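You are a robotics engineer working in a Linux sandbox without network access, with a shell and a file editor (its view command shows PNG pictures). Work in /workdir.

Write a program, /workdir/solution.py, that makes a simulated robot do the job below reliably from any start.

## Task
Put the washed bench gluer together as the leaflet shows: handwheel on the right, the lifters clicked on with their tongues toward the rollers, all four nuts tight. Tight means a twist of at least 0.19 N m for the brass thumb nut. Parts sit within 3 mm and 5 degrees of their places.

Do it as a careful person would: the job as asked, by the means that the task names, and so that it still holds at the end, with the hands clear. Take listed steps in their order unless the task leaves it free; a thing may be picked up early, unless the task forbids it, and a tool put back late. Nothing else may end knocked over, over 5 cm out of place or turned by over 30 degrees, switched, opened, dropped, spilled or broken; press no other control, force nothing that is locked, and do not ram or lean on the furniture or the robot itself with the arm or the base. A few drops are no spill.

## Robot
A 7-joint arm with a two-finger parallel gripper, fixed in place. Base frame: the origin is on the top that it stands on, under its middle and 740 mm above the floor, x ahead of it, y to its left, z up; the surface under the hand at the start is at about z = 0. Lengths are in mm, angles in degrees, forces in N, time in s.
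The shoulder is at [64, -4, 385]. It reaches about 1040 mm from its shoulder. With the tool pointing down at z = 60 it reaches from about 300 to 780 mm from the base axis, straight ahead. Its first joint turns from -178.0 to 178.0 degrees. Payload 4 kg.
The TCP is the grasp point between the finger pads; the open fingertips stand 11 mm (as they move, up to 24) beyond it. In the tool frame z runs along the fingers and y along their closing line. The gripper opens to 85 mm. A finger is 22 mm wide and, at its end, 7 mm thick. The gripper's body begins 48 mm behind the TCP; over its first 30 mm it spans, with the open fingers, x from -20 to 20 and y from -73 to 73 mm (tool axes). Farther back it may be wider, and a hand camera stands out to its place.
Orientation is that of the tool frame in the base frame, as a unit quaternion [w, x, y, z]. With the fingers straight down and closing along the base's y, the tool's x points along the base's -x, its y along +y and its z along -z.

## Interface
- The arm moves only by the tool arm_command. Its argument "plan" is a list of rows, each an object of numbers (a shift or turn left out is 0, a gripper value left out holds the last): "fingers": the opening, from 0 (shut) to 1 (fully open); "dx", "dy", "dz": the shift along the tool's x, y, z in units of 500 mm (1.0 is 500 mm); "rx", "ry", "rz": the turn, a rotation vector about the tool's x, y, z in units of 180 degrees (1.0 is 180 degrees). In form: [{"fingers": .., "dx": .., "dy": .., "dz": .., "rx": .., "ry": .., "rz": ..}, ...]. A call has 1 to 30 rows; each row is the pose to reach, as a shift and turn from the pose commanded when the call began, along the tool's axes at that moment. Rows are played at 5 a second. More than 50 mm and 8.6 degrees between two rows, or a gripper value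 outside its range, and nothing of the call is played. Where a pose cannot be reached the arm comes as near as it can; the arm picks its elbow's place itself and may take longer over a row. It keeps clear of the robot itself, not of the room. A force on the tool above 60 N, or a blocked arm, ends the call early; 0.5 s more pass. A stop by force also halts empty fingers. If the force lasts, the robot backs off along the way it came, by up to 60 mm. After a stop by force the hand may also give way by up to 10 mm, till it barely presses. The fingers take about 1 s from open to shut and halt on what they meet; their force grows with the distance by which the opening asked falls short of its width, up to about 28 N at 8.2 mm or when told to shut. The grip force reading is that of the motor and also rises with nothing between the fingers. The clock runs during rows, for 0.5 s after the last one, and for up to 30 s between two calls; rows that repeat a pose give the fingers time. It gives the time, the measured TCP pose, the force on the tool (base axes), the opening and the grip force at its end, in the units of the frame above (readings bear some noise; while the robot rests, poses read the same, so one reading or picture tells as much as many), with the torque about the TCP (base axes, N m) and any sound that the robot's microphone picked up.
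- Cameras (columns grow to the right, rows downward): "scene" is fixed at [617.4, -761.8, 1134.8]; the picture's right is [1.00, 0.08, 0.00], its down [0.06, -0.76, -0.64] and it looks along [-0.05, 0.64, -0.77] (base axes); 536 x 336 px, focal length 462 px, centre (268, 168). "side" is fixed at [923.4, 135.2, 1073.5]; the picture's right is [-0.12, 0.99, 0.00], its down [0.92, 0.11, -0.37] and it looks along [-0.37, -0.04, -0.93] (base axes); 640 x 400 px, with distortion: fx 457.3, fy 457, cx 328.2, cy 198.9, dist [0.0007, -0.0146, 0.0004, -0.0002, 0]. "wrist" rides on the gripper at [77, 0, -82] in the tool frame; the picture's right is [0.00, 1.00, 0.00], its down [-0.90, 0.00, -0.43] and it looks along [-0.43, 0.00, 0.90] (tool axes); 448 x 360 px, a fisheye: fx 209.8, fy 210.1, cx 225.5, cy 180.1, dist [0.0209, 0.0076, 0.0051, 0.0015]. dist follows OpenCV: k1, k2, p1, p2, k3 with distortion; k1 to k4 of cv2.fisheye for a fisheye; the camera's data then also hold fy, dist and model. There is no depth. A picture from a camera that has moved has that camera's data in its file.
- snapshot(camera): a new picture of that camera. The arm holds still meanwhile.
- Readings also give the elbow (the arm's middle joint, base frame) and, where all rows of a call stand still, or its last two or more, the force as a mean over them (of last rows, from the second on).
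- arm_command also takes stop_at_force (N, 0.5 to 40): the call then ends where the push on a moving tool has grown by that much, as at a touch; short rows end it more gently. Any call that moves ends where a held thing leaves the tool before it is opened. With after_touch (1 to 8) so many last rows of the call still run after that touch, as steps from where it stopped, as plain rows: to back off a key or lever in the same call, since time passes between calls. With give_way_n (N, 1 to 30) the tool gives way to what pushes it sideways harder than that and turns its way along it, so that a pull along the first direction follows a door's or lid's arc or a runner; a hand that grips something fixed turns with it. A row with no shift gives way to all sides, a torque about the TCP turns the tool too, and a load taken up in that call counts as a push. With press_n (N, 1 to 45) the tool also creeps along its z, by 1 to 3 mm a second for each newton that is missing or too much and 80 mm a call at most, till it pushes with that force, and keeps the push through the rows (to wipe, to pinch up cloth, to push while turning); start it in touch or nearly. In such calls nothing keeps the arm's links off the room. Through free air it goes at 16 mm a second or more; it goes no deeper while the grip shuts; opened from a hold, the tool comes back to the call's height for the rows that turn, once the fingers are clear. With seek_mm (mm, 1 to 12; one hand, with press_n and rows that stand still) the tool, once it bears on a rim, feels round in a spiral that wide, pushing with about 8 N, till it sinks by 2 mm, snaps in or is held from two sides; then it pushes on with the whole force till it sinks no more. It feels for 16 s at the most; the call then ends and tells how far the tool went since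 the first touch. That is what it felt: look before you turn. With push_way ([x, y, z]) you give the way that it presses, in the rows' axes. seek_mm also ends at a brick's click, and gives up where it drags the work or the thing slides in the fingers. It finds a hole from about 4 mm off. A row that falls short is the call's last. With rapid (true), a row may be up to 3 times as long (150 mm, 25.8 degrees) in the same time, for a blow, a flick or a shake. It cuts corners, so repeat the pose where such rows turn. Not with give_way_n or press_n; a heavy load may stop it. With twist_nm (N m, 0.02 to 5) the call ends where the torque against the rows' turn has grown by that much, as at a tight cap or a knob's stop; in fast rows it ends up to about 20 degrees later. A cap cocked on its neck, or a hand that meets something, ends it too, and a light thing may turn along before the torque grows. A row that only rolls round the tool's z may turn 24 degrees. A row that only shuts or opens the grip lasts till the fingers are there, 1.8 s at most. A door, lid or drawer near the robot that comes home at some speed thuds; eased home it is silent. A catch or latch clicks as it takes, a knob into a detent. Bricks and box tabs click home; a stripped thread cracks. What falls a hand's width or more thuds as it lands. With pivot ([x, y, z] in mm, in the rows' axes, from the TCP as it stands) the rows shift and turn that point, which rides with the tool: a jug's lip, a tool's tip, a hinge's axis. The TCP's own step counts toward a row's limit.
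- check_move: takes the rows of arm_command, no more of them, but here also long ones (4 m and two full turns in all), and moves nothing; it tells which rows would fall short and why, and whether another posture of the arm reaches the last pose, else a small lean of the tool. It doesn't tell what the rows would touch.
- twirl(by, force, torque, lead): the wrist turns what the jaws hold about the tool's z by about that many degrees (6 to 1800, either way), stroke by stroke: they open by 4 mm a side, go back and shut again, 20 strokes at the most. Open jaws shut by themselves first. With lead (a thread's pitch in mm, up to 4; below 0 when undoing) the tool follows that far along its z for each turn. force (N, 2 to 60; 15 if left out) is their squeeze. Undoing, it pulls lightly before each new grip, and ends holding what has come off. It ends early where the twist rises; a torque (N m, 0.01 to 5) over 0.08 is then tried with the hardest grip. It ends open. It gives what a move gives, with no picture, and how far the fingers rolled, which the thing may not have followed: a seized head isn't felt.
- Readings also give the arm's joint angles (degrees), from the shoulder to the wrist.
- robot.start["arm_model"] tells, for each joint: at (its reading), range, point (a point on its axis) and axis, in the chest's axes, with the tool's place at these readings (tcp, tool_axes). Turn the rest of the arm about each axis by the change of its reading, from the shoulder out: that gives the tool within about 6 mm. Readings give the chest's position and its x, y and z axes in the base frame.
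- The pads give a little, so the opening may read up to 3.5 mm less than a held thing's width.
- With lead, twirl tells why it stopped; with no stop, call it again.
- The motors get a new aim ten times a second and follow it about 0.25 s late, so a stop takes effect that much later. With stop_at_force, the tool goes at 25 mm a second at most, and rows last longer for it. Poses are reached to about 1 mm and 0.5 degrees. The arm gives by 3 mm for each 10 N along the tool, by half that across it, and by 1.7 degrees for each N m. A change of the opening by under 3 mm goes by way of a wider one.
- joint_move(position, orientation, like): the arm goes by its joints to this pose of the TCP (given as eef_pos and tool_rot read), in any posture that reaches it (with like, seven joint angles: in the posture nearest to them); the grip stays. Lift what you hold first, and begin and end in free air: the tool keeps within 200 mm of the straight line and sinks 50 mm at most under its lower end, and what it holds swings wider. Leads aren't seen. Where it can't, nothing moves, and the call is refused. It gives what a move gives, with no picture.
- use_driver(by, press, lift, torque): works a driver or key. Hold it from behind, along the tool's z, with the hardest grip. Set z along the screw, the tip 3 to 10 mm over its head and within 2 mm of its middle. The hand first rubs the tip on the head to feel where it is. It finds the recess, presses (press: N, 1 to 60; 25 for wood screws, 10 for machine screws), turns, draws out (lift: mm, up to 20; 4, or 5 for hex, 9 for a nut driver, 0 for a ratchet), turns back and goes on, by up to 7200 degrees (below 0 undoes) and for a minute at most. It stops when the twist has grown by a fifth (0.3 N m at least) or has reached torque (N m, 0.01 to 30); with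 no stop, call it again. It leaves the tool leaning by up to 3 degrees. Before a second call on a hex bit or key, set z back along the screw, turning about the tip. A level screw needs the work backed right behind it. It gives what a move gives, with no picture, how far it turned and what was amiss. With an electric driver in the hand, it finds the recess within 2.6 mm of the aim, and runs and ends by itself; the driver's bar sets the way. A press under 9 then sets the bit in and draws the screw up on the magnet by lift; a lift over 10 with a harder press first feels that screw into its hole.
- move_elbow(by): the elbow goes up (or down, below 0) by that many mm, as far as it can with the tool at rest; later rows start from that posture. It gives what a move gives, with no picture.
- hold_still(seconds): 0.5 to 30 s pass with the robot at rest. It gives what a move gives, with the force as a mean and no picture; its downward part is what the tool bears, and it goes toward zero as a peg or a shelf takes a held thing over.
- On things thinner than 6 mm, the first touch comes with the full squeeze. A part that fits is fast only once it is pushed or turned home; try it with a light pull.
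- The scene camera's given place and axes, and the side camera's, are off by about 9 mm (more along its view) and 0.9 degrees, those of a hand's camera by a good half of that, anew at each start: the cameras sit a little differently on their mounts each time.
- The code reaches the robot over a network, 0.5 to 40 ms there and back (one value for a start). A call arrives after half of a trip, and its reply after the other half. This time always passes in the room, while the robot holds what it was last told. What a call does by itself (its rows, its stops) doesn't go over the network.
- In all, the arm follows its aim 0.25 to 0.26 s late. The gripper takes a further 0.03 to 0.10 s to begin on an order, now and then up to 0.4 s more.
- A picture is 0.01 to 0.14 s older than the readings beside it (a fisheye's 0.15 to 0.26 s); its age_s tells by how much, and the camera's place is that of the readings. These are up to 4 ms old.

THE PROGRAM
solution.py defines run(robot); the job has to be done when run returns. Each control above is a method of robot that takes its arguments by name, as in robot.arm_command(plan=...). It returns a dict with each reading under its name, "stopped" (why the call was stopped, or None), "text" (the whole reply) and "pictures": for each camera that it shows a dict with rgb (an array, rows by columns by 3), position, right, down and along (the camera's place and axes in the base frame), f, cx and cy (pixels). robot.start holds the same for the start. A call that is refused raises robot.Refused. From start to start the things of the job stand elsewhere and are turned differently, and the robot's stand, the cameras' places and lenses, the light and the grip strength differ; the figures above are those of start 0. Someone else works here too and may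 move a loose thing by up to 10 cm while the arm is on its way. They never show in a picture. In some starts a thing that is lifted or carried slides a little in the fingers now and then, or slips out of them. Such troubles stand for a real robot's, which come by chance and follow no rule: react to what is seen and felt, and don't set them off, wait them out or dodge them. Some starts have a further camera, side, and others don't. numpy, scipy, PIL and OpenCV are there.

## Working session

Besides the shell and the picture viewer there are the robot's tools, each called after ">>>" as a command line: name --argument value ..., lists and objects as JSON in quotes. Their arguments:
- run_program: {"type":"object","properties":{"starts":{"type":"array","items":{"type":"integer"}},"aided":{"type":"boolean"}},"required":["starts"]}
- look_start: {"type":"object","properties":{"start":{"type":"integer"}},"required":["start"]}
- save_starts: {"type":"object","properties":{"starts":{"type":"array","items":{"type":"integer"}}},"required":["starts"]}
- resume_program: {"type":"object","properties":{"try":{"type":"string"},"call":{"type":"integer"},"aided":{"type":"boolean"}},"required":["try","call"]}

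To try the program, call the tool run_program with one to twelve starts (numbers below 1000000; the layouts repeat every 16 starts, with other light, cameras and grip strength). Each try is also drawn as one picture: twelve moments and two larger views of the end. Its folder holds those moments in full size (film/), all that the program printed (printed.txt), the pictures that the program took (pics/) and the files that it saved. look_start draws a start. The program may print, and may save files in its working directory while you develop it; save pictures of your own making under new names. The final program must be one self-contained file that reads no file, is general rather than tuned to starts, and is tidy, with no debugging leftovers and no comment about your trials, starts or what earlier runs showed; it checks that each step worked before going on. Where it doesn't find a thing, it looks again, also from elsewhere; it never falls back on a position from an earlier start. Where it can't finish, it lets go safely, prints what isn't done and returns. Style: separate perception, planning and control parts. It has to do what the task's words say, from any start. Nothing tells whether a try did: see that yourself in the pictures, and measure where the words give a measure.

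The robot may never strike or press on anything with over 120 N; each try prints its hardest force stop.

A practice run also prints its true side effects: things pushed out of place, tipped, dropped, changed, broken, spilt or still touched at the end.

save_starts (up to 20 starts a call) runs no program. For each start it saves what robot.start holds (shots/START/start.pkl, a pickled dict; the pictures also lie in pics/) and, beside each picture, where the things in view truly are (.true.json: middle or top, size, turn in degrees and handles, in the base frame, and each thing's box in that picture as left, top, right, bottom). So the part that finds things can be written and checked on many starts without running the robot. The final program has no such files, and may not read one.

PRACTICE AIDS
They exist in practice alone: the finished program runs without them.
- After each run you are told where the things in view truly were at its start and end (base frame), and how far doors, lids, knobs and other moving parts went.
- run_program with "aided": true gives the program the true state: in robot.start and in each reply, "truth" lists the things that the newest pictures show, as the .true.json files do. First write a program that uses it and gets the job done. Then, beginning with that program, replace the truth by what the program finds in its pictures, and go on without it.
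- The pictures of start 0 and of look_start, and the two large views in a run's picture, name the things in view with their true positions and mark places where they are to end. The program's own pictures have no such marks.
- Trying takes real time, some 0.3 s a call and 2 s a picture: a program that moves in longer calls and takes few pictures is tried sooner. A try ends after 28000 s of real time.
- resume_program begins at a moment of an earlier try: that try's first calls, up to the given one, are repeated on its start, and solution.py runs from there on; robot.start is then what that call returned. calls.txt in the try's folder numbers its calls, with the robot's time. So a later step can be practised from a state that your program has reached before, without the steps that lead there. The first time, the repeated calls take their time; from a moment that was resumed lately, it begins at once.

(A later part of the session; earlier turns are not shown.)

```bash
cd /workdir; cat src/i_control.py src/j_eyes.py
```

```text
# ===================================================================== control

class Arm:
    """Moves the robot, and keeps its newest readings."""

    FULL_OPENING, CLEAR_HEIGHT, ELBOW_ASTRAY = 85.0, 390.0, 225.0

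    def __init__(self, robot):
        self.robot, self.reach, self.sounds = robot, Reach(robot.start), []
        self.note(robot.start)

    def note(self, reply):
        w, x, y, z = reply["tool_rot"]
        self.T = pose(reply["eef_pos"], Rotation.from_quat([x, y, z, w]).as_matrix())
        self.opening, self.force = reply["gripper_width"], np.array(reply["force"])
        self.reply, self.stopped = reply, reply["stopped"]
        self.sounds += re.findall(r"snap|pop", str(reply.get("heard")))

    def call(self, control, **arguments):
        try:
            self.note(getattr(self.robot, control)(**arguments))
        except self.robot.Refused as refusal:
            raise Trouble(f"the robot refused {control}: {refusal}") from None

    def rows(self, poses, opening=None):
        plan, spin = [], np.zeros(3)
        for T in poses:
            step = inverse(self.T) @ T
            short = rotvec_of(step[:3, :3])
            spin = min(short, short - 2 * np.pi * unit(short), key=lambda r: np.linalg.norm(r - spin))
            values = np.r_[step[:3, 3] / 500, spin / np.pi]
            plan.append(dict(zip(("dx", "dy", "dz", "rx", "ry", "rz"), map(float, values))))
            if opening is not None:
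                plan[-1]["fingers"] = float(np.clip(opening / self.FULL_OPENING, 0, 1))
        return plan

    def can_follow(self, path):
        """Asks the robot whether it would get through these poses."""
        keep = np.unique(np.linspace(0, len(path) - 1, 30).round().astype(int))
        try:
            return not self.robot.check_move(plan=self.rows([path[i] for i in keep])).get("would fall short")
        except self.robot.Refused:
            return True

    def follow(self, path, speed=45.0, opening=None, **options):
        """Goes through the poses at speed (mm a row), starting and stopping softly.  False if it was stopped."""
        path = [self.T] + list(path)
        rate = min(8.0, speed / 3)
        effort = np.cumsum([0] + [max(distance(A, B) / speed, angle_between(A, B) / rate, 1e-6)
                                  for A, B in zip(path, path[1:])])
        calls = int(effort[-1] / 20) + 1
        for start in np.arange(calls) * effort[-1] / calls:
            count = int(effort[-1] / calls + 1) + (4 if speed > 8 else 0)
            pace = np.minimum(np.minimum(np.arange(count) + 1, (count - np.arange(count)) * 0.7), 3 if speed > 8 else 0.7)
            marks = np.interp(start + np.cumsum(pace) / pace.sum() * effort[-1] / calls, effort, np.arange(len(path)))
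            poses = [between(path[i], path[i + 1], m - i) for m in marks for i in [min(int(m), len(path) - 2)]]
            self.call("arm_command", plan=self.rows(poses, opening), **options)
            if self.stopped or distance(self.T, poses[-1]) > 12:
                return False
        return True

    def feel(self, T, force, speed=4.0):
        """Goes straight to T, or until it touches something.  False if it did."""
        return self.follow([T], speed, stop_at_force=force)

    def settle(self, T, tolerance, tries=4):
        """Corrects the pose by small steps till the readings are within tolerance."""
        for _ in range(tries):
            if distance(self.T, T) < tolerance and angle_between(self.T, T) < 0.3:
                break
            self.call("arm_command", plan=self.rows([between(self.T, T, 0.5), between(self.T, T, 0.85)]))

    def press(self, force, seek=None):
        """Pushes straight down with a force; with seek it first feels round for the way in."""
        options = {"seek_mm": seek} if seek else {}
        self.call("arm_command", plan=[{}] * 3, press_n=force, push_way=(-self.T[2, :3]).tolist(), **options)

    def twirl(self, by, torque):
        """Screws on with the hardest grip, and ends open.  True if the twist rose to torque."""
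        self.call("twirl", by=float(np.clip(by, 6, 1800)), force=60, torque=torque, lead=THREAD_PITCH)
        return "twist" in str(self.stopped)

    def set_fingers(self, opening):
        self.call("arm_command", plan=self.rows([self.T] * 3, opening))

    def elbow_off(self):
        return np.linalg.norm(self.reach.elbow(self.T) - self.reply["elbow"])

    def raise_elbow(self, allowed=60.0):
        """Brings the elbow back over the arm, since the plans count on that."""
        if allowed < self.elbow_off() < self.ELBOW_ASTRAY:
            self.call("move_elbow", by=float(max(self.reach.elbow(self.T)[2] - self.reply["elbow"][2], 0) + 5))

    def go_along(self, path, space, speed, opening):
        """Follows a path in stretches, between which the elbow is raised."""
        while path:
            count = max(space.stretch(self.reply["joint angles"], [self.T] + path), 3)
            *_, guess = self.reach.drifting_elbows(self.reply["joint angles"], [self.T] + path[:count])  # dev
            if not self.follow(path[:count], speed, opening):
                raise Trouble(f"the arm stopped on its way: {self.stopped}")
            log("elbow", count, len(path), "miss", np.linalg.norm(guess - self.reply["elbow"]), "off", self.elbow_off(), "room", space.link_room(self.T, np.array(self.reply["elbow"])))
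            path = path[count:]
            self.raise_elbow(20.0 if path else 60.0)

    def unwind(self, B):
        """Changes to the elbow-up posture, high over everything, and ends above B."""
        here, there = self.reach.coordinates(self.T), self.reach.coordinates(B)
        height = self.CLEAR_HEIGHT
        if here[2] < height:
            self.follow([self.reach.pose_at(np.r_[here[:2], z, here[3:]]) for z in np.linspace(here[2], height, 8)[1:]])
        if self.T[2, 3] < height - 40:
            raise Trouble("the arm cannot rise to change its posture")
        T = self.reach.pose_at((there[0], np.clip(there[1], 380, 600), height, 0, 0, there[5]))
        x, y, z, w = map(float, Rotation.from_matrix(T[:3, :3]).as_quat())
        self.call("joint_move", position=T[:3, 3].tolist(), orientation=[w, x, y, z], like=self.reach.joints(T))

    def travel(self, B, space, opening, load=None, speed=45.0):
        """Goes to B through free room.  With a load the grip stays as it is."""
        self.raise_elbow()
        for attempt in range(2):
            path = space.route(self.T, B, max(opening, self.opening), load, self.reply["joint angles"][6])
            if path is None:
                raise Trouble("there is no free way for the hand")
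            if (attempt or self.elbow_off() < self.ELBOW_ASTRAY) and self.can_follow(path):
                return self.go_along(path, space, speed, None if load else opening)
            if not attempt:
                self.unwind(B)
        raise Trouble("the place is out of the arm's reach")

    def picture(self, camera="wrist"):
        self.call("hold_still", seconds=0.6)
        return self.robot.snapshot(camera=camera)["pictures"][camera]


class Eyes:
    """Takes the hand camera to where it is needed, and keeps the scene up to date."""

    SURVEY = (((-200, 50), (-170, -130), (170, -130), (200, 50)), ((380, 50), (370, -110), (-370, -110), (-380, 50)),
              ((-550, 50), (-540, -110), (540, -110), (550, 50)), ((0, -250), (0, 150)))

    def __init__(self, arm, scene):
        self.arm, self.scene = arm, scene
        self.mount, self.offset, self.tone = np.eye(4), np.zeros(3), None

    def view(self):
        view = View(self.arm.picture(), self.arm.opening, self.tone)
        view.correct(self.mount, self.offset)
        return view

    def look(self, target, span, level=0.0, wish=None):
        """A view of target from about span away, or None.  The hand keeps above level."""
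        space = Space(self.arm.reach, self.scene.things(), level)
        for T in itertools.islice(space.viewpoints(target, span, self.arm.T, wish), 3):
            with contextlib.suppress(Trouble):
                self.arm.travel(T, space, Arm.FULL_OPENING)
                return self.view()
        return None

    def find_station(self):
        """Finds the frame and the leaflet behind it, from high above."""
        start = [View(p, self.arm.opening if name == "wrist" else None) for name, p in self.arm.robot.start["pictures"].items()]
        around = [turn_about(Z, bearing) @ (480, 0, 0) for bearing in (0, 40, 80, -40, -80)]
        for place in [T[:3, 3] for T in guess_frames(start, (300, 0), 800)[:2]] + around:
            view = self.look(place, 450, 270.0)
            frame = view and find_frame(view, place)
            if frame:
                break
        else:
            raise Trouble("the gluer's frame is nowhere to be seen")
        self.tone, self.scene.frame = bench_tone_around(view, frame), frame
        self.scene.fixed.append(frame)
        views = [view]
        for x in (0, -250, 250):
            views += filter(None, [self.look(apply(frame.T, (x, 270, 120)), 380, 270.0)])
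            leaflet = find_leaflet(views, frame)
            if leaflet and leaflet.score > 0.3:
                break
        if leaflet:
            self.scene.fixed.append(leaflet)
        return self.calibrate(views, leaflet)

    def calibrate(self, views, leaflet):
        """Measures the frame's pose and the camera's mounting from several sides.  Returns all views taken."""
        frame, offsets = self.scene.frame, []
        sightings = [Thing(FRAME, frame.T, view=frame.view)]
        side = 1 if self.arm.reach.coordinates(self.arm.T)[5] > 0 else -1
        for lean, roll in ((0, 125), (0, 50), (-25, 50), (-25, -50), (0, -50), (0, -125)):
            view = self.look(apply(frame.T, 30 * Z), 240, 0.0, (lean, side * roll))
            if view:
                views.append(view)
                offsets.append(self.arm.T[:3, 3] - apply(view.given, inverse(CAMERA_MOUNT)[:3, 3]))
                self.offset = np.median(offsets, 0)
                sighting = sight_frame(view, frame.T)
                if sighting.score > 0.55:
                    sightings.append(sighting)
                self.mount, frame.T = solve_mount(sightings, self.offset)
        if len(sightings) < 4:
            raise Trouble("the frame cannot be measured")
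        for view in views:
            view.bench = self.tone
            view.__dict__.pop("paints", None)
            view.correct(self.mount, self.offset)
        if leaflet:
            leaflet.T = max(leaflet, find_leaflet(views[:3], frame) or leaflet, key=lambda t: t.score).T
        return views

    def survey(self, views, kinds, fallen=False):
        """Looks over the bench in widening rings till all things of these kinds are known."""
        frame = self.scene.frame
        for number, ring in enumerate(self.SURVEY):
            if any(self.scene.missing(kind) > 0 for kind in kinds):
                views += filter(None, [self.look(apply(frame.T, (x, y, 0)), 270) for x, y in ring])
                self.scene.discover(views, frame.T @ pose(-30 * Y), (400 + 150 * number, 330), fallen)
        return views

    def inspect(self, point):
        """Looks closely at a place, for things in any way of lying."""
        view = self.look(point, 190)
        if view:
            self.scene.review(view)
            self.scene.discover([view], flat_pose(*point[:2]), (170, 170), fallen=True)

    def locate(self, kind):
        """The loose things of a kind; if none is known, it looks at the doubtful places and then everywhere."""
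        def known():
            return [t for t in self.scene.loose if t.kind is kind]
        for attempt in range(2):
            hints = sorted((t for t in self.scene.hints if t.kind is kind), key=lambda t: -t.score)
            while hints and not known():
                place = hints[0].middle
                self.inspect(place)
                hints = [t for t in hints if np.linalg.norm(t.middle - place) > 60]
            if known():
                return known()
            self.scene.hints = [t for t in self.scene.hints if t.kind is not kind]
            if not attempt:
                self.survey([], [kind], fallen=True)
        raise Trouble(f"no {kind.name} is to be seen")
```

```bash
cd /workdir; cat src/k_job.py; cat dev/rec.py dev/e8.py dev/ed.py dev/lg.sh
```

```text
class Hand:
    """Takes things, carries them and puts them down, and knows what it holds."""

    EMPTY = 1.0

    def __init__(self, arm, eyes, planner):
        self.arm, self.eyes, self.planner, self.scene = arm, eyes, planner, eyes.scene
        self.hold = None

    @property
    def held_pose(self):
        return self.arm.T @ self.hold.in_hand

    def tool_for(self, goal, rise=0.0):
        return shifted(goal @ inverse(self.hold.in_hand), rise * Z)

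    def height_over(self, goal):
        middle = self.hold.thing.kind.middle
        return (apply(self.held_pose, middle) - apply(goal, middle))[2]

    def grips(self, grip):
        return max(grip.width - 3.5, self.EMPTY) < self.arm.opening < grip.width + 3.0

    def approach(self, thing, plan):
        """Hovers over a thing and plans anew till a close look bears the plan out.  Returns plan's hold and goal."""
        choice = plan(thing)
        for _ in range(4):
            if choice is None:
                return None, None
            hold, before = choice[0], thing.T
            self.arm.travel(hold.backed(hold.HOVER), self.planner.space(), Arm.FULL_OPENING)
            view = self.eyes.view()
            self.scene.review(view)
            self.scene.discover([view], flat_pose(*thing.middle[:2]), (150, 150), thing not in self.scene.loose)
            if thing not in self.scene.loose:
                raise Trouble(f"the {thing.kind.name} is no longer where it was")
            log("hover", thing.kind.name, thing.middle, "moved", distance(before, thing.T), angle_between(before, thing.T), "score", thing.score)
            if (distance(before, thing.T) < 5 and angle_between(before, thing.T) < 5
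                    and self.planner.can_take(hold, self.planner.space(thing), 1.0)):
                return choice
            choice = plan(thing)
        raise Trouble(f"the {thing.kind.name} cannot be made out")

    def take(self, hold):
        """Goes down from over the thing, shuts the fingers on it and lifts it."""
        arm, thing = self.arm, hold.thing
        arm.follow([hold.backed(hold.HOVER - 10)], 6.0, hold.opening)
        if arm.feel(hold.backed(12), 6.0, 5.0):
            arm.feel(hold.tool, 4.0, 3.0)
        if abs((inverse(hold.tool) @ arm.T)[2, 3]) < 2.5:
            arm.settle(hold.tool, 1.0, 2)
            hold.shut_at(arm.T)
            arm.set_fingers(0)
            log("grip", arm.opening, hold.grip.width, "off", apply(inverse(arm.T), hold.tool[:3, 3]), "force", arm.reply["grip_force"])
            if self.grips(hold.grip):
                return self.lift(hold)
            arm.set_fingers(hold.opening)
        arm.follow([hold.backed(hold.HOVER)], 12.0)
        self.eyes.inspect(thing.middle)
        raise Trouble(f"the fingers missed the {thing.kind.name}")

    def lift(self, hold):
        """Lifts what the fingers have shut on; if it does not come along as it should, puts it back."""
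        arm, thing = self.arm, hold.thing
        path = [arm.T] + [shifted(arm.T, d) for d in self.planner.way_out(hold)]
        log("way out", path[-1][:3, 3] - path[0][:3, 3]) if len(path) > 2 else None
        self.scene.loose.remove(thing)
        self.hold = hold
        for T in path[1:]:
            if not arm.follow([T], 8.0 if T is path[-1] else 4.0):
                break
        try:
            self.check()
        except Trouble:
            if arm.opening > self.EMPTY:
                arm.follow(path[-2::-1], 2.0, stop_at_force=4.0)
                self.let_go(hold.opening)
                self.eyes.inspect(thing.middle)
            raise

    def check(self):
        """Makes sure that the thing is still held, and measures how it sits in the fingers."""
        hold = self.hold
        view = self.eyes.view()
        found = fit_held(hold.thing.kind, hold.in_hand, hold.pads, view, self.scene.things())
        show(view, [Thing(hold.thing.kind, view.tool @ hold.in_hand), found])
        log("held", found.score, "w", self.arm.opening, "force", self.arm.force)
        if not self.grips(hold.grip) or found.score < 0.3:
            raise Trouble(f"the {hold.thing.kind.name} is not in the fingers as it was taken")
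        hold.in_hand = inverse(view.tool) @ found.T
        return view

    def carry(self, goal, rise):
        self.arm.travel(self.tool_for(goal, rise), self.planner.space(), self.hold.grip.width, self.hold.load, 30.0)
        return self.check()

    def lower(self, seat, goal):
        """Lets the part down into its guides by touch, feeling for them if need be.  True if it went in."""
        def is_in():
            return self.height_over(goal) < seat.stop + 2.5 and self.grips(self.hold.grip)

        arm, above = self.arm, self.tool_for(goal, seat.entry + 4)
        if arm.feel(above, 5.0, 5.0):
            arm.settle(above, 0.5, 2)
            arm.feel(self.tool_for(goal, seat.stop - 4), 5.0, 2.0)
        log("down", (apply(self.held_pose, seat.kind.middle) - apply(goal, seat.kind.middle)) @ self.scene.frame.T[:3, :3], arm.sounds[-1:])
        if not is_in() and self.grips(self.hold.grip):
            arm.press(9.0, 3.0)
            log("seek", (apply(self.held_pose, seat.kind.middle) - apply(goal, seat.kind.middle)) @ self.scene.frame.T[:3, :3])
        return is_in()

    def let_go(self, opening=None):
        """Opens the fingers a little and draws the hand up."""
        hold, self.hold = self.hold, None
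        self.arm.set_fingers(opening or hold.grip.width + Planner.RELEASE_PLAY)
        self.withdraw()

    def withdraw(self):
        self.arm.feel(shifted(self.arm.T, 30 * Z), 8.0, 5.0)
        self.arm.follow([shifted(self.arm.T, 30 * Z)], 15.0)

    def put_down(self, goal):
        """Sets the thing down on the bench, by touch."""
        self.arm.travel(self.tool_for(goal, 40), self.planner.space(), self.hold.grip.width, self.hold.load, 30.0)
        if self.arm.feel(self.tool_for(goal, 10), 3.0, 4.0):
            self.arm.feel(self.tool_for(goal, -6), 2.5, 1.5)
        log("put down at", self.height_over(goal), self.arm.force)
        self.scene.loose.append(Thing(self.hold.thing.kind, goal))
        self.let_go()

    def empty(self):
        """After trouble: sets down what is held, or looks for it where it was lost."""
        if self.hold is None:
            return
        self.arm.call("hold_still", seconds=0.5)
        thing, place = self.hold.thing, self.held_pose[:3, 3] * (1, 1, 0)
        self.arm.feel(shifted(self.arm.T, max(140 - self.held_pose[2, 3], 10) * Z), 15.0, 5.0)
        if self.arm.opening > self.EMPTY:
            thing.T = self.held_pose
            choice = self.planner.to_bench(thing, [self.hold])
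            if choice is None:
                raise Trouble(f"there is no room to put the {thing.kind.name} down")
            self.put_down(choice[1])
            place = choice[1][:3, 3]
        self.hold = None
        self.eyes.inspect(place)


class Job:
    """Fits the parts one by one, and checks each."""

    def __init__(self, robot):
        self.arm, self.scene = Arm(robot), Scene()
        self.eyes, self.planner = Eyes(self.arm, self.scene), Planner(self.arm.reach, self.scene)
        self.hand = Hand(self.arm, self.eyes, self.planner)

    def get_to_know_bench(self):
        self.scene.map_bare_bench(self.eyes.survey(self.eyes.find_station(), PARTS))

    def fetch(self, seat):
        """Gets a part for this seat into the hand, held so that it can be fitted.  Returns its goal pose."""
        for _ in range(6):
            things = self.eyes.locate(seat.kind)
            thing = min(things, key=lambda t: (self.planner.in_the_way(t) is not None, distance(t.T, self.scene.frame.T)))
            cover = self.planner.in_the_way(thing)
            if not cover:
                hold, goal = self.hand.approach(thing, lambda t: self.planner.to_seat(t, seat))
                if hold:
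                    self.hand.take(hold)
                    return goal
            hold, goal = self.hand.approach(cover or thing, self.planner.to_bench)
            if not hold:
                raise Trouble(f"the fingers cannot get at the {(cover or thing).kind.name}")
            self.hand.take(hold)
            self.hand.put_down(goal)
        raise Trouble(f"the {seat.kind.name} cannot be held as it needs to be")

    def insert(self, seat, goal):
        """Carries the held part over its seat and lets it down; if it will not go in, looks at it anew."""
        arm, hand = self.arm, self.hand
        for _ in range(3):
            hand.carry(goal, seat.entry + 25)
            checkpoint(self, f"over{SEATS.index(seat)}", goal=goal)
            if hand.lower(seat, goal):
                return
            arm.feel(shifted(arm.T, (seat.entry + 15 - min(hand.height_over(goal), seat.entry)) * Z), 15.0, 4.0)
        raise Trouble(f"the {seat.kind.name} will not go onto its seat")

    def confirm(self, seat, goal):
        """Looks whether a part that was let go sits on its seat.  If not, it counts as loose again."""
        kind, others = seat.kind, self.scene.things()
        self.arm.set_fingers(Arm.FULL_OPENING)
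        views = [self.eyes.view()]
        for roll in (70, -70, None):
            found = fit_seated(kind, goal, views, others)
            log("confirm", found.score, "at goal", judge(kind, goal, views, others), "rise", highest_rise(found, goal), angle_between(found.T, goal))
            show(views[-1], [Thing(kind, goal), found])
            if found.score > 0.45 and highest_rise(found, goal) < 3.0:
                return
            if roll:
                views += filter(None, [self.eyes.look(apply(goal, kind.middle), 200, wish=(0, roll))])
        if found.score > 0.3 and highest_rise(found, goal) < 4.0:
            return
        found = fit_seated(kind, goal, views, others, np.arange(0, seat.entry + 1, 4.0))
        if found.score > 0.45:
            self.scene.loose.append(found)
        raise Trouble(f"the {kind.name} does not sit on its seat")

    def click_home(self, goal):
        """Presses on a lifter's back with shut fingers."""
        arm, top = self.arm, apply(goal, LIFTER.shape.high * Z)
        tools = [pose(top, goal[:3, :3] @ turn_about(Z, yaw) @ Reach.DOWN) @ pose(-fingertip(0) * Z) for yaw in range(0, 360, 90)]
        tool = min(tools, key=arm.reach.strain)
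        arm.travel(shifted(tool, 30 * Z), self.planner.space(), 0.0)
        arm.feel(shifted(tool, -4 * Z), 10.0, 2.0)
        self.hand.withdraw()

    def screw_down(self, goal):
        """Runs the nut that sits on its thread down to the strap, and tightens it."""
        arm, hand = self.arm, self.hand
        height, opening = hand.height_over(goal), hand.hold.grip.width + 12
        hand.hold = None
        arm.set_fingers(opening)
        checkpoint(self, f"thread{len(self.scene.fitted)}", goal=goal, height=height)
        stiff = False
        for _ in range(8):
            found = fit_seated(NUT, goal, [self.eyes.view()], self.scene.things(), (max(height, 0), 0, 4, 8))
            if found.score > 0.4:
                height = found.T[2, 3] - goal[2, 3]
            log("nut", found.score, height, stiff, arm.reply["elbow"])
            upright = turn_about(Z, yaw_of(arm.T)) @ Reach.DOWN
            arm.settle(pose(goal[:3, 3] + (max(height, 0) + 2.5 + fingertip(NUT.grips[0].width)) * Z, upright), 0.7, 2)
            if stiff and height < 2.0:
                return self.tighten()
            stiff = arm.twirl(max(height, 0) / THREAD_PITCH * 360 + 200, 0.13)
            height -= arm.reply["fingers rolled"] / 360 * THREAD_PITCH
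        raise Trouble("a thumb nut does not run down its thread")

    def tighten(self):
        """Turns the nut as far as the fingers can, then tests that it stands the twist asked for."""
        checkpoint(self, f"snug{len(self.scene.fitted)}")
        for _ in range(3):
            self.arm.twirl(90, 2 * TIGHT_TWIST)
            if self.arm.twirl(45, TIGHT_TWIST + 0.01):
                return
        log("NOT TIGHT")

    def fit(self, seat):
        """Puts one part on, trying anew after trouble."""
        for tries_left in range(4, -1, -1):
            try:
                goal = self.fetch(seat)
                self.arm.sounds.clear()
                self.insert(seat, goal)
                self.finish(seat, goal)
                return self.scene.fitted.append(Thing(seat.kind, goal))
            except Trouble as trouble:
                log("TROUBLE", trouble)
                if not tries_left:
                    raise
                self.hand.empty()

    def finish(self, seat, goal):
        if seat.kind is NUT:
            self.screw_down(goal)
            return self.hand.withdraw()
        if seat.kind is LIFTER and self.arm.sounds[-1:] != ["snap"]:
            self.arm.press(10.0)
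        self.hand.let_go()
        self.confirm(seat, goal)
        if seat.kind is LIFTER and self.arm.sounds[-1:] != ["snap"]:
            self.scene.fitted.append(Thing(seat.kind, goal))
            self.click_home(goal)
            self.scene.fitted.pop()


# ---- dev recorder
import pickle, time, os, sys, traceback, io, glob
np.set_printoptions(suppress=True, precision=2, linewidth=170)
REC = None
def log(*a):
    print(f'[{REC.n}]', *[round(float(x), 2) if isinstance(x, (float, np.floating)) else x for x in a])
def show(v, things, name=None, width=None):
    centre = things[0].middle; width = width or max(90, 2.3 * things[0].shape.radius); size = 400
    c = v.project(np.array([centre], float))[0]; k = size / (width * v.focus[0] / np.linalg.norm(v.eye - centre))
    M = np.array([[k, 0, size / 2 - k * c[0]], [0, k, size / 2 - k * c[1]]]); im = cv2.warpAffine(v.rgb, M, (size, size), flags=cv2.INTER_CUBIC).clip(0, 255).astype(np.uint8)
    for n, t in enumerate(things):
        P, _, w = visible_edges(t.shape, t.T, v, ())
        for u in v.project(apply(t.T, P)) * k + M[:, 2]: cv2.circle(im, tuple((u * 8).round().astype(int)), 5, [(255, 0, 0), (0, 255, 0), (0, 120, 255)][n % 3], -1, cv2.LINE_AA, 3)
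    cv2.putText(im, f'{REC.n} {name or ""}', (4, 16), 0, 0.5, (255, 255, 0), 1)
    cv2.imwrite(f'o_{REC.n:04d}{name or ""}.png', im[..., ::-1])
class Rec:
    def __init__(s, robot, verbose=False):
        global REC; REC = s
        s._r = robot; s.start = robot.start; s.Refused = robot.Refused; s.n = 0; s.last = robot.start; s.verbose = verbose; s._hard = []
    def __getattr__(s, name):
        f = getattr(s._r, name)
        def g(**kw):
            try: r = f(**kw)
            except s.Refused as e: print('   REFUSED', name, str(e)[:300]); raise
            s.n += 1
            if name == 'snapshot':
                pickle.dump(dict(pic=r['pictures'][kw['camera']], truth=r.get('truth'), last={k: v for k, v in s.last.items() if k not in ('pictures', 'truth')}), open(f's_{s.n:04d}.pkl', 'wb'))
            elif name == 'check_move':
                if r.get('would fall short'): print(f'   [{s.n}] check:', r['text'][:300].replace('\n', ' '))
            else:
                s.last = r
                extra = [l for l in r['text'].split('\n') if not l.startswith(('clock', 'eef_pos', 'tool_rot', 'force', 'wrist_torque', 'gripper_width', 'grip_force', 'joint angles', 'elbow', 'chest', 'joints allow', 'truth', 'mean force'))]
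                hard = [l for l in extra if l.startswith(('hardest', 'stops so'))]
                if hard == getattr(s, '_hard', None): extra = [l for l in extra if l not in hard]
                s._hard = hard
                if s.verbose or r['stopped'] or extra:
                    print(f"   [{s.n}] {name[:8]} {len(kw.get('plan', []))} { {k: v for k, v in kw.items() if k != 'plan'} } t={r['clock']} p={r['eef_pos']} f={r['force']} m={r['wrist_torque']} w={r['gripper_width']} q7={round(r['joint angles'][6])}", ' | '.join(extra).replace('the force on the tool changed by as much as was asked; the commanded pose now lies on the row\'s line, as far al', 'TOUCH')[:300])
            return r
        return g
_OBJ = {k: v for k, v in globals().items() if isinstance(v, Kind)}
_OBJ.update({k + '.shape': v.shape for k, v in list(_OBJ.items())})
_OBJ.update({f'{k}.grip{i}': g for k, v in list(_OBJ.items()) if isinstance(v, Kind) for i, g in enumerate(v.grips)})
_OBJ.update({c.__name__: c for c in list(globals().values()) if isinstance(c, type) and c.__module__ == Thing.__module__})
_OBJ.update({f'seat{i}': s for i, s in enumerate(SEATS)})
_IDS = {id(v): k for k, v in _OBJ.items()}
class _P(pickle.Pickler):
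    def persistent_id(s, o):
        if isinstance(o, (View, Rec)): return 'none'
        return _IDS.get(id(o))
class _U(pickle.Unpickler):
    def persistent_load(s, k): return _OBJ.get(k)
def checkpoint(job, tag, **extra):
    job.arm.call('hold_still', seconds=0.5)
    with open(f'c_{REC.n:04d}_{tag}.pkl', 'wb') as f:
        pickle.dump(dict(n=REC.n, pos=job.arm.reply['eef_pos'], clock=job.arm.reply['clock'], q=job.arm.reply['joint angles']), f)
        _P(f).dump((job, extra))
    log('CHECKPOINT', tag)
def restore(robot):
    best = None
    for p in sorted(glob.glob('/workdir/runs/*/c_*.pkl')):
        h = pickle.load(open(p, 'rb'))
        d = np.linalg.norm(np.subtract(h['pos'], robot.start['eef_pos'])) + np.abs(np.subtract(h['q'], robot.start['joint angles'])).sum() + abs(h['clock'] - robot.start['clock'])
        if best is None or d <= best[0]: best = d, p
    with open(best[1], 'rb') as f:
        h = pickle.load(f); job, extra = _U(f).load()
    robot.n = h['n']; job.arm.robot = robot; job.arm.note(robot.start); log('RESTORED', best)
    return job, extra
def dev(main):
    def run(robot):
        out = sys.stdout; sys.stdout = open('log.txt', 'w', buffering=1); t0 = time.time(); r = Rec(robot); end = 'ok'
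        try: end = main(r) or end
        except Exception as e: traceback.print_exc(file=sys.stdout); end = repr(e)
        sys.stdout = out; print(end, 'real', round(time.time() - t0), 'calls', r.n)
    return run

@dev
def run(robot):
    extra = {}
    if robot.start['clock'] < 1:
        job = Job(robot)
        job.get_to_know_bench()
        log('frame', job.scene.frame.T[:3, 3], yaw_of(job.scene.frame.T), 'mount', job.eyes.mount[:3, 3], job.eyes.offset)
        log([(t.kind.name.split()[-1], round(float(t.score), 2)) for t in job.scene.fixed[2:] + job.scene.loose])
        checkpoint(job, 'survey')
    else:
        job, extra = restore(robot)
    for seat in SEATS[len(job.scene.fitted):UPTO]:
        job.fit(seat)
        checkpoint(job, f'done{SEATS.index(seat)}')
UPTO = 12
def sub(path, old, new):
    path='/workdir/src/'+path; s=open(path).read(); assert s.count(old)==1, (path, s.count(old), old); open(path,'w').write(s.replace(old,new))
def block(path, start, end, new):
    path='/workdir/src/'+path; s=open(path).read(); a=s.index(start); b=s.index(end,a+1) if end else len(s); open(path,'w').write(s[:a]+new+s[b:])
#!/bin/bash
# lg.sh run [pattern]
grep -vE "\]    fit |TOUCHong as the tool got$|CHECKPOINT (over|done)|hardest|stops so" runs/$1/log.txt | grep -E "${2:-.}" | sed -E 's/ t=[0-9.]+ p=\[[^]]*\]//; s/ m=\[[^]]*\]//; s/'"'"'push_way'"'"': \[[^]]*\],? ?//' | cut -c1-${3:-210}
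```

```bash
cd /workdir; cat src/e_find.py src/f_scene.py
```

```text
class Chart:
    """A patch of the bench seen from straight above: the views' paints, laid on level planes and averaged."""

    def __init__(self, views, origin, half, cell, blockers=()):
        self.views, self.origin, self.cell, self.layers = views, origin, cell, {}
        self.grid = np.stack(np.meshgrid(*[np.arange(-h, h + cell / 2, cell) for h in half]), -1)
        self.clear = [(v.clear * np.prod([1 - v.silhouette(b.shape.solids, b.T, 0) for b in blockers], 0))
                      .astype(np.float32) for v in views]

    def layer(self, paint, z):
        if (paint, z) not in self.layers:
            P = apply(self.origin, np.dstack([self.grid, np.full(self.grid.shape[:2], z)]))
            total, weight = 0.0, 1e-3
            for view, clear in zip(self.views, self.clear):
                uv, off = view.project(P), view.eye - P
                span = np.linalg.norm(off, axis=-1)
                w = sample(clear, uv) * (view.focus[0] / span) ** 2 * (off[..., 2] / span) ** 2
                total, weight = total + w * view.paint_at(paint, uv), weight + w
            self.layers[paint, z] = (total / weight).astype(np.float32)
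        return self.layers[paint, z]

    def best_places(self, paint, stencil, yaws, count, apart, least):
        """The level poses at which a stencil (points with weights) answers best to a paint."""
        P, weights = stencil
        r = int(np.linalg.norm(P[:, :2], axis=1).max() / self.cell) + 1
        answers = []
        for yaw in yaws:
            ij = ((P @ turn_about(Z, yaw).T)[:, :2] / self.cell).round().astype(int) + r
            answer = 0.0
            for z in np.unique(P[:, 2]):
                kernel, on = np.zeros((2 * r + 1,) * 2, np.float32), P[:, 2] == z
                np.add.at(kernel, (ij[on, 1], ij[on, 0]), weights[on])
                answer = answer + cv2.filter2D(self.layer(paint, z), -1, kernel, borderType=cv2.BORDER_CONSTANT)
            answers.append(answer)
        answers = np.array(answers)
        best, places = answers.max(0), []
        while len(places) < count and best.max() > least:
            i, j = np.unravel_index(best.argmax(), best.shape)
            places.append(self.origin @ flat_pose(*self.grid[i, j], 0, yaws[answers[:, i, j].argmax()]))
            best[np.linalg.norm(self.grid - self.grid[i, j], axis=-1) < apart] = -1
        return places


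def outline_stencil(kind, lie, cell, rim):
    """Points with positive weight over the thing's footprint and with negative weight just around it."""
    painted = Shape([s for s in kind.shape.solids if s.paint == kind.paint], step=8.0)
    corners = apply(lie, painted.corners)
    low, high = corners.min(0), corners.max(0)
    step = 0.7 * cell
    x, y = np.meshgrid(*[np.arange(low[i] - rim - step / 2, high[i] + rim + step, step) for i in (0, 1)])
    P = np.c_[x.ravel(), y.ravel(), np.full(x.size, round(0.4 * low[2] + 0.6 * min(high[2], 40)))]
    back = inverse(lie)
    inside = painted.hides(apply(back, 1e5 * Z), apply(back, P - 100 * Z), 0.0)
    gap = cv2.distanceTransform((~inside).reshape(x.shape).astype(np.uint8), cv2.DIST_L2, 3).ravel() * step
    around = (gap > cell) & (gap <= rim + cell)
    weights = inside / inside.sum() - 0.8 * around / around.sum()
    return P[weights != 0], weights[weights != 0]


def leaflet_stencil():
    def sheet(xs, zs):
        return np.array([(x, -96 + z * 151 / 265, z) for x in xs for z in zs])
    heights = (25.0, 90.0, 170.0, 240.0)
    on = sheet(np.linspace(-200, 200, 21), heights)
    off = np.vstack([sheet((-250, -235, 235, 250), heights), sheet(np.linspace(-200, 200, 9), (290.0,)),
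                     [(x, -115, 0) for x in np.linspace(-200, 200, 9)]])
    return np.vstack([on, off]), np.r_[np.full(len(on), 1 / len(on)), np.full(len(off), -0.8 / len(off))]


def guess_frames(views, centre, half):
    """Rough level poses of the frame, the likeliest first; each may be turned by half a turn."""
    stencil = outline_stencil(FRAME, np.eye(4), 6.0, 40.0)
    chart = Chart(views, flat_pose(*centre[:2]), (half, half), 6.0)
    return chart.best_places("grey", stencil, np.arange(0, 180, 4.0), 4, 120, 0.25)


def sight_frame(view, T):
    """The frame near T as one view shows it, while the camera's mounting is not yet known well."""
    tries = []
    for rise in (0, -8, 8):
        U = slide_to_fit(FRAME.shape, shifted(T, rise * Z), view, level_shifts(22, 2.0))
        U = fit_pose(FRAME.shape, U, [view], (10, 10, 10, 2, 2, 4), reaches=(5, 4, 3, 2, 1.5, 1.5))
        tries.append(Thing(FRAME, U, evidence(FRAME.shape, U, [view])[0], view))
        if tries[-1].score > 0.72:
            break
    return max(tries, key=lambda t: t.score)


def find_frame(view, centre):
    """The frame anywhere around centre, or None."""
    tries = [sight_frame(view, guess @ flat_pose(0, -8, 0, yaw) @ pose(8 * Y))
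             for guess in guess_frames([view], centre, 330)[:2] for yaw in (0, 180)]
    return max((t for t in tries if t.score > 0.55), key=lambda t: t.score, default=None)


def solve_mount(sightings, offset):
    """The hand camera's mounting error and the frame's level pose that explain all sightings of the frame."""
    P = FRAME.shape.points[::len(FRAME.shape.points) // 40]
    marks = []
    for sighting in sightings:
        view, W = sighting.view, apply(sighting.T, P)
        seen = view.sees(W)
        marks.append((view, P[seen], view.project(W[seen])))

    def unpack(x):
        return pose(x[:3], turn(np.radians(x[3:6]))), flat_pose(*x[6:])

    def misfit(x):
        mount, T = unpack(x)
        off = [(v.project(apply(T, Q), shifted(v.given, offset) @ mount) - uv).ravel() for v, Q, uv in marks]
        return np.concatenate(off + [x[:3] / 15, x[3:6] / 1.5, x[8:9] / 0.15])

    T = sightings[0].T
    return unpack(least_squares(misfit, np.r_[np.zeros(6), T[:2, 3], 0, yaw_of(T)], loss="soft_l1", f_scale=0.5).x)


def find_leaflet(views, frame):
    """The leaflet's stand behind the frame, or None."""
    chart = Chart(views, frame.T @ pose(300 * Y), (560, 340), 10.0)
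    tries = []
    for T in chart.best_places("paper", leaflet_stencil(), np.arange(-44, 45, 4.0), 3, 50, 0.1):
        T = fit_pose(LEAFLET.shape, T, views, (20, 20, 0, 0, 0, 6), [frame], reaches=(8, 6, 4, 3, 2, 2))
        tries.append(Thing(LEAFLET, T, evidence(LEAFLET.shape, T, views, [frame])[0]))
    return max(tries, key=lambda t: t.score, default=None)


def bench_tone_around(view, frame):
    P = apply(frame.T, [(x, y, 0) for x in range(-250, 251, 6) for y in range(-160, 131, 6)])
    return bench_tone(sample(view.rgb, view.project(P[view.sees(P, [frame])])))


def best_views(views, point, blockers, count):
    """The views that show a point largest, from directions that differ."""
    merit = {v: v.focus[0] / np.linalg.norm(v.eye - point) * unit(v.eye - point)[2]
             for v in views if v.sees(point[None], blockers)[0]}
    chosen = []
    while merit and len(chosen) < count:
        chosen.append(max(merit, key=merit.get))
        seen_from = unit(chosen[-1].eye - point)
        merit = {v: m * (0.6 + 0.4 * ramp(degrees_apart(unit(v.eye - point), seen_from), 0, 30))
                 for v, m in merit.items() if v is not chosen[-1]}
    return chosen


def judge(kind, T, views, blockers, expected=False):
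    """How well the pictures bear out a thing at T, from 0 to 1.

    Sheen can wash out a paint, so where the thing is expected, clear edges will do.
    """
    edges, paint, shown = evidence(kind.shape, T, views, blockers)
    return edges * max(ramp(paint, 0.05, 0.55), expected * ramp(edges, 0.45, 0.7)) * ramp(shown, 0.1, 0.35)


def fit_thing(kind, starts, views, blockers, expected=False):
    """The thing that fits the views best near one of these poses; it keeps its height and lean if that will do."""
    def fits(poses, slack):
        poses = [fit_pose(kind.shape, T, views, slack, blockers, (4, 3, 2.5, 2, 1.5, 1.5), pivot=kind.middle)
                 for T in poses]
        return sorted((Thing(kind, T, judge(kind, T, views, blockers, expected)) for T in poses), key=lambda t: -t.score)

    def slid(T):
        middle = apply(T, kind.middle)
        moves = [shift @ pose(middle, turn_about(Z, yaw)) @ pose(-middle)
                 for shift in level_shifts(12, 2.0) for yaw in ((0,) if kind.spin is Z else (-6, 0, 6))]
        return slide_to_fit(kind.shape, T, views[0], moves, blockers)

    level, free = (6, 6, 0.3, 0.2, 0.2, 8), (6, 6, 6, 6, 6, 8)
    tries = fits(starts, level)
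    if 0.2 < tries[0].score < 0.78:
        tries = sorted(tries + fits([slid(t.T) for t in tries[:2]], level), key=lambda t: -t.score)
    if 0.15 < tries[0].score < 0.78:
        freed = fits([t.T for t in tries[:3]], free)[0]
        if freed.score > tries[0].score + 0.08 and apply(freed.T, kind.shape.corners)[:, 2].min() > -2.5:
            return freed
    return tries[0]


@functools.lru_cache(maxsize=None)
def stencil_for(kind, lie, cell):
    return outline_stencil(kind, kind.lies[lie], cell, 7.0)


def candidates(kind, chart, blockers, lies):
    """Things of a kind that the chart and its views may show, in the given ways of lying."""
    length = np.ptp(kind.shape.corners[:, :2], axis=0).max()
    for lie in lies:
        turns = (0,) if lie == 0 and kind.turns_alike else (0, 180)
        steps = 1 if kind.spin is Z and lie == 0 else int(np.clip(length / 5, 12, 30))
        yaws = np.arange(steps * len(turns)) * 180 / steps
        stencil = stencil_for(kind, lie, chart.cell)
        for place in chart.best_places(kind.paint, stencil, yaws, kind.count + 3, 0.5 * length, 0.15):
            views = best_views(chart.views, apply(place, kind.shape.high[2] * Z), blockers, 3)
            starts = [place @ flat_pose(0, 0, z - kind.heights[0], yaw) @ kind.lies[lie]
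                      for yaw in turns for z in (kind.heights if lie == 0 else kind.heights[:1])]
            if views and all(t.shape.clearance(apply(inverse(t.T) @ place, [8 * Z])) > 0 for t in blockers if t.kind is kind):
                yield fit_thing(kind, starts, views, blockers)


def fit_held(kind, in_hand, pads, view, blockers):
    """A held thing as a view shows it, given its last pose in the tool frame and the pads' middle there.

    The pads leave it few ways to move, so a freer fit is taken only where it explains the picture clearly better.
    """
    def fit(start, slack, price):
        U = fit_pose(kind.shape, start, [view], slack, blockers, (5, 4, 3, 2, 1.5, 1.5), axes, pivot)
        found = Thing(kind, U, judge(kind, U, [view], blockers, True) - price)
        log("   fit", found.score + price, apply(inverse(view.tool) @ U, pivot) - pads, np.degrees(rotvec_of(axes.T @ U[:3, :3] @ T[:3, :3].T @ axes))[1])
        return found

    T, axes, pivot = view.tool @ in_hand, view.tool[:3, :3], apply(inverse(in_hand), pads)
    fits = [Thing(kind, T, judge(kind, T, [view], blockers, True) - 0.03),
            fit(T, (2, 0, 0, 0, 0, 0), 0.0), fit(T, (4, 0, 4, 0, 6, 0), 0.08)]
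    if max(t.score for t in fits) < 0.55:
        at = view.tool @ pose(pads)
        slides = [at @ pose((x, 0, z), turn_about(Y, tilt)) @ inverse(at)
                  for x in np.arange(-12, 12.1, 1.5) for z in range(-3, 13, 3) for tilt in range(-28, 29, 4)]
        fits.append(fit(slide_to_fit(kind.shape, T, view, slides, blockers), (4, 0, 4, 0, 6, 0), 0.12))
    return max(fits, key=lambda t: t.score)


def fit_seated(kind, goal, views, blockers, rises=(0,)):
    """A part in its guides as the views show it: it may stand too high or be tipped, but hardly sit off to a side."""
    poses = [fit_pose(kind.shape, shifted(goal, rise * Z), views, (0.4, 0.4, 4, 2, 2, 0.4), blockers, (4, 3, 2, 1.5, 1.5))
             for rise in rises]
    return max((Thing(kind, T, judge(kind, T, views, blockers, True)) for T in poses), key=lambda t: t.score)


def highest_rise(thing, goal):
    """How far the thing's highest-standing end is above where it would be at the goal."""
    ends = np.array([(x, y, 0) for x in (thing.shape.low[0], thing.shape.high[0]) for y in (thing.shape.low[1], thing.shape.high[1])])
    ends = ends * (1, thing.kind.spin is not X, 1)
    return (apply(thing.T, ends) - apply(goal, ends))[:, 2].max()


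class Scene:
    """What is known of the bench: fixed things, fitted parts, loose things, and doubtful sightings."""

    SURE, DOUBTFUL = 0.55, 0.3
    SEARCH_ORDER = (TABLE, GLUE_ROLLER, FEED_ROLLER, TROUGH, ROLLER_REST, TABLE_REST, BLOCK, LIFTER, NUT, STRAP)

    def __init__(self):
        self.frame, self.bare = None, []
        self.fixed, self.fitted, self.loose, self.hints = [Thing(STAND, np.eye(4))], [], [], []

    def things(self, *without):
        return [t for t in self.fixed + self.fitted + self.loose if t not in without]

    def missing(self, kind):
        return kind.count - sum(t.kind is kind for t in self.loose + self.fitted)

    def review(self, view):
        """Refits the loose things that a view shows from close by, and forgets those that are gone."""
        for thing in [t for t in self.loose if np.linalg.norm(view.eye - t.middle) < 290]:
            others, kind = self.things(thing), thing.kind
            if evidence(kind.shape, thing.T, [view], others)[2] > 0.45:
                about = pose(thing.middle, turn_about(Z, 180)) @ pose(-thing.middle)
                found = fit_thing(kind, [thing.T] + [about @ thing.T] * (not kind.turns_alike), [view], others, True)
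                if found.score > min(0.5, 0.8 * thing.score):
                    thing.T, thing.score, thing.view = found.T, found.score, view
                elif found.score < self.DOUBTFUL:
                    self.loose.remove(thing)

    def discover(self, views, origin, half, fallen=False):
        """Looks in a patch of the bench for the things that are missing."""
        chart = Chart(views, origin, half, 2.5, self.fixed + self.fitted)
        for kind in self.SEARCH_ORDER:
            if self.missing(kind) > 0:
                found = candidates(kind, chart, self.things(), range(len(kind.lies) if fallen else 1))
                for thing in sorted(found, key=lambda t: -t.score):
                    if thing.score > self.DOUBTFUL and not self.overlaps(thing):
                        (self.loose if thing.score > self.SURE else self.hints).append(thing)

    def overlaps(self, thing):
        """Whether a good share of a thing would lie inside another one, or that one inside it."""
        def share(a, b):
            return np.mean(b.shape.clearance(apply(inverse(b.T) @ a.T, a.shape.skin)) < 1.0)
        return any(max(share(thing, t), share(t, thing)) > 0.3 for t in self.things() if gap(thing.shape, thing.T, t, 1) < 0)

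    def map_bare_bench(self, views):
        """Notes spots of bare bench, each with the distance to the nearest thing or edge."""
        chart = Chart(views, self.frame.T, (600, 300), 5.0, self.fixed)
        bare = cv2.medianBlur((chart.layer("bench", 0) > 0.5).astype(np.uint8), 3)
        room = cv2.distanceTransform(np.pad(bare, 1), cv2.DIST_L2, 5)[1:-1, 1:-1] * chart.cell
        spots = np.dstack([chart.grid, np.zeros(room.shape)])[::3, ::3].reshape(-1, 3)
        self.bare = [(p, r) for p, r in zip(apply(chart.origin, spots), room[::3, ::3].ravel()) if r > 25]
```

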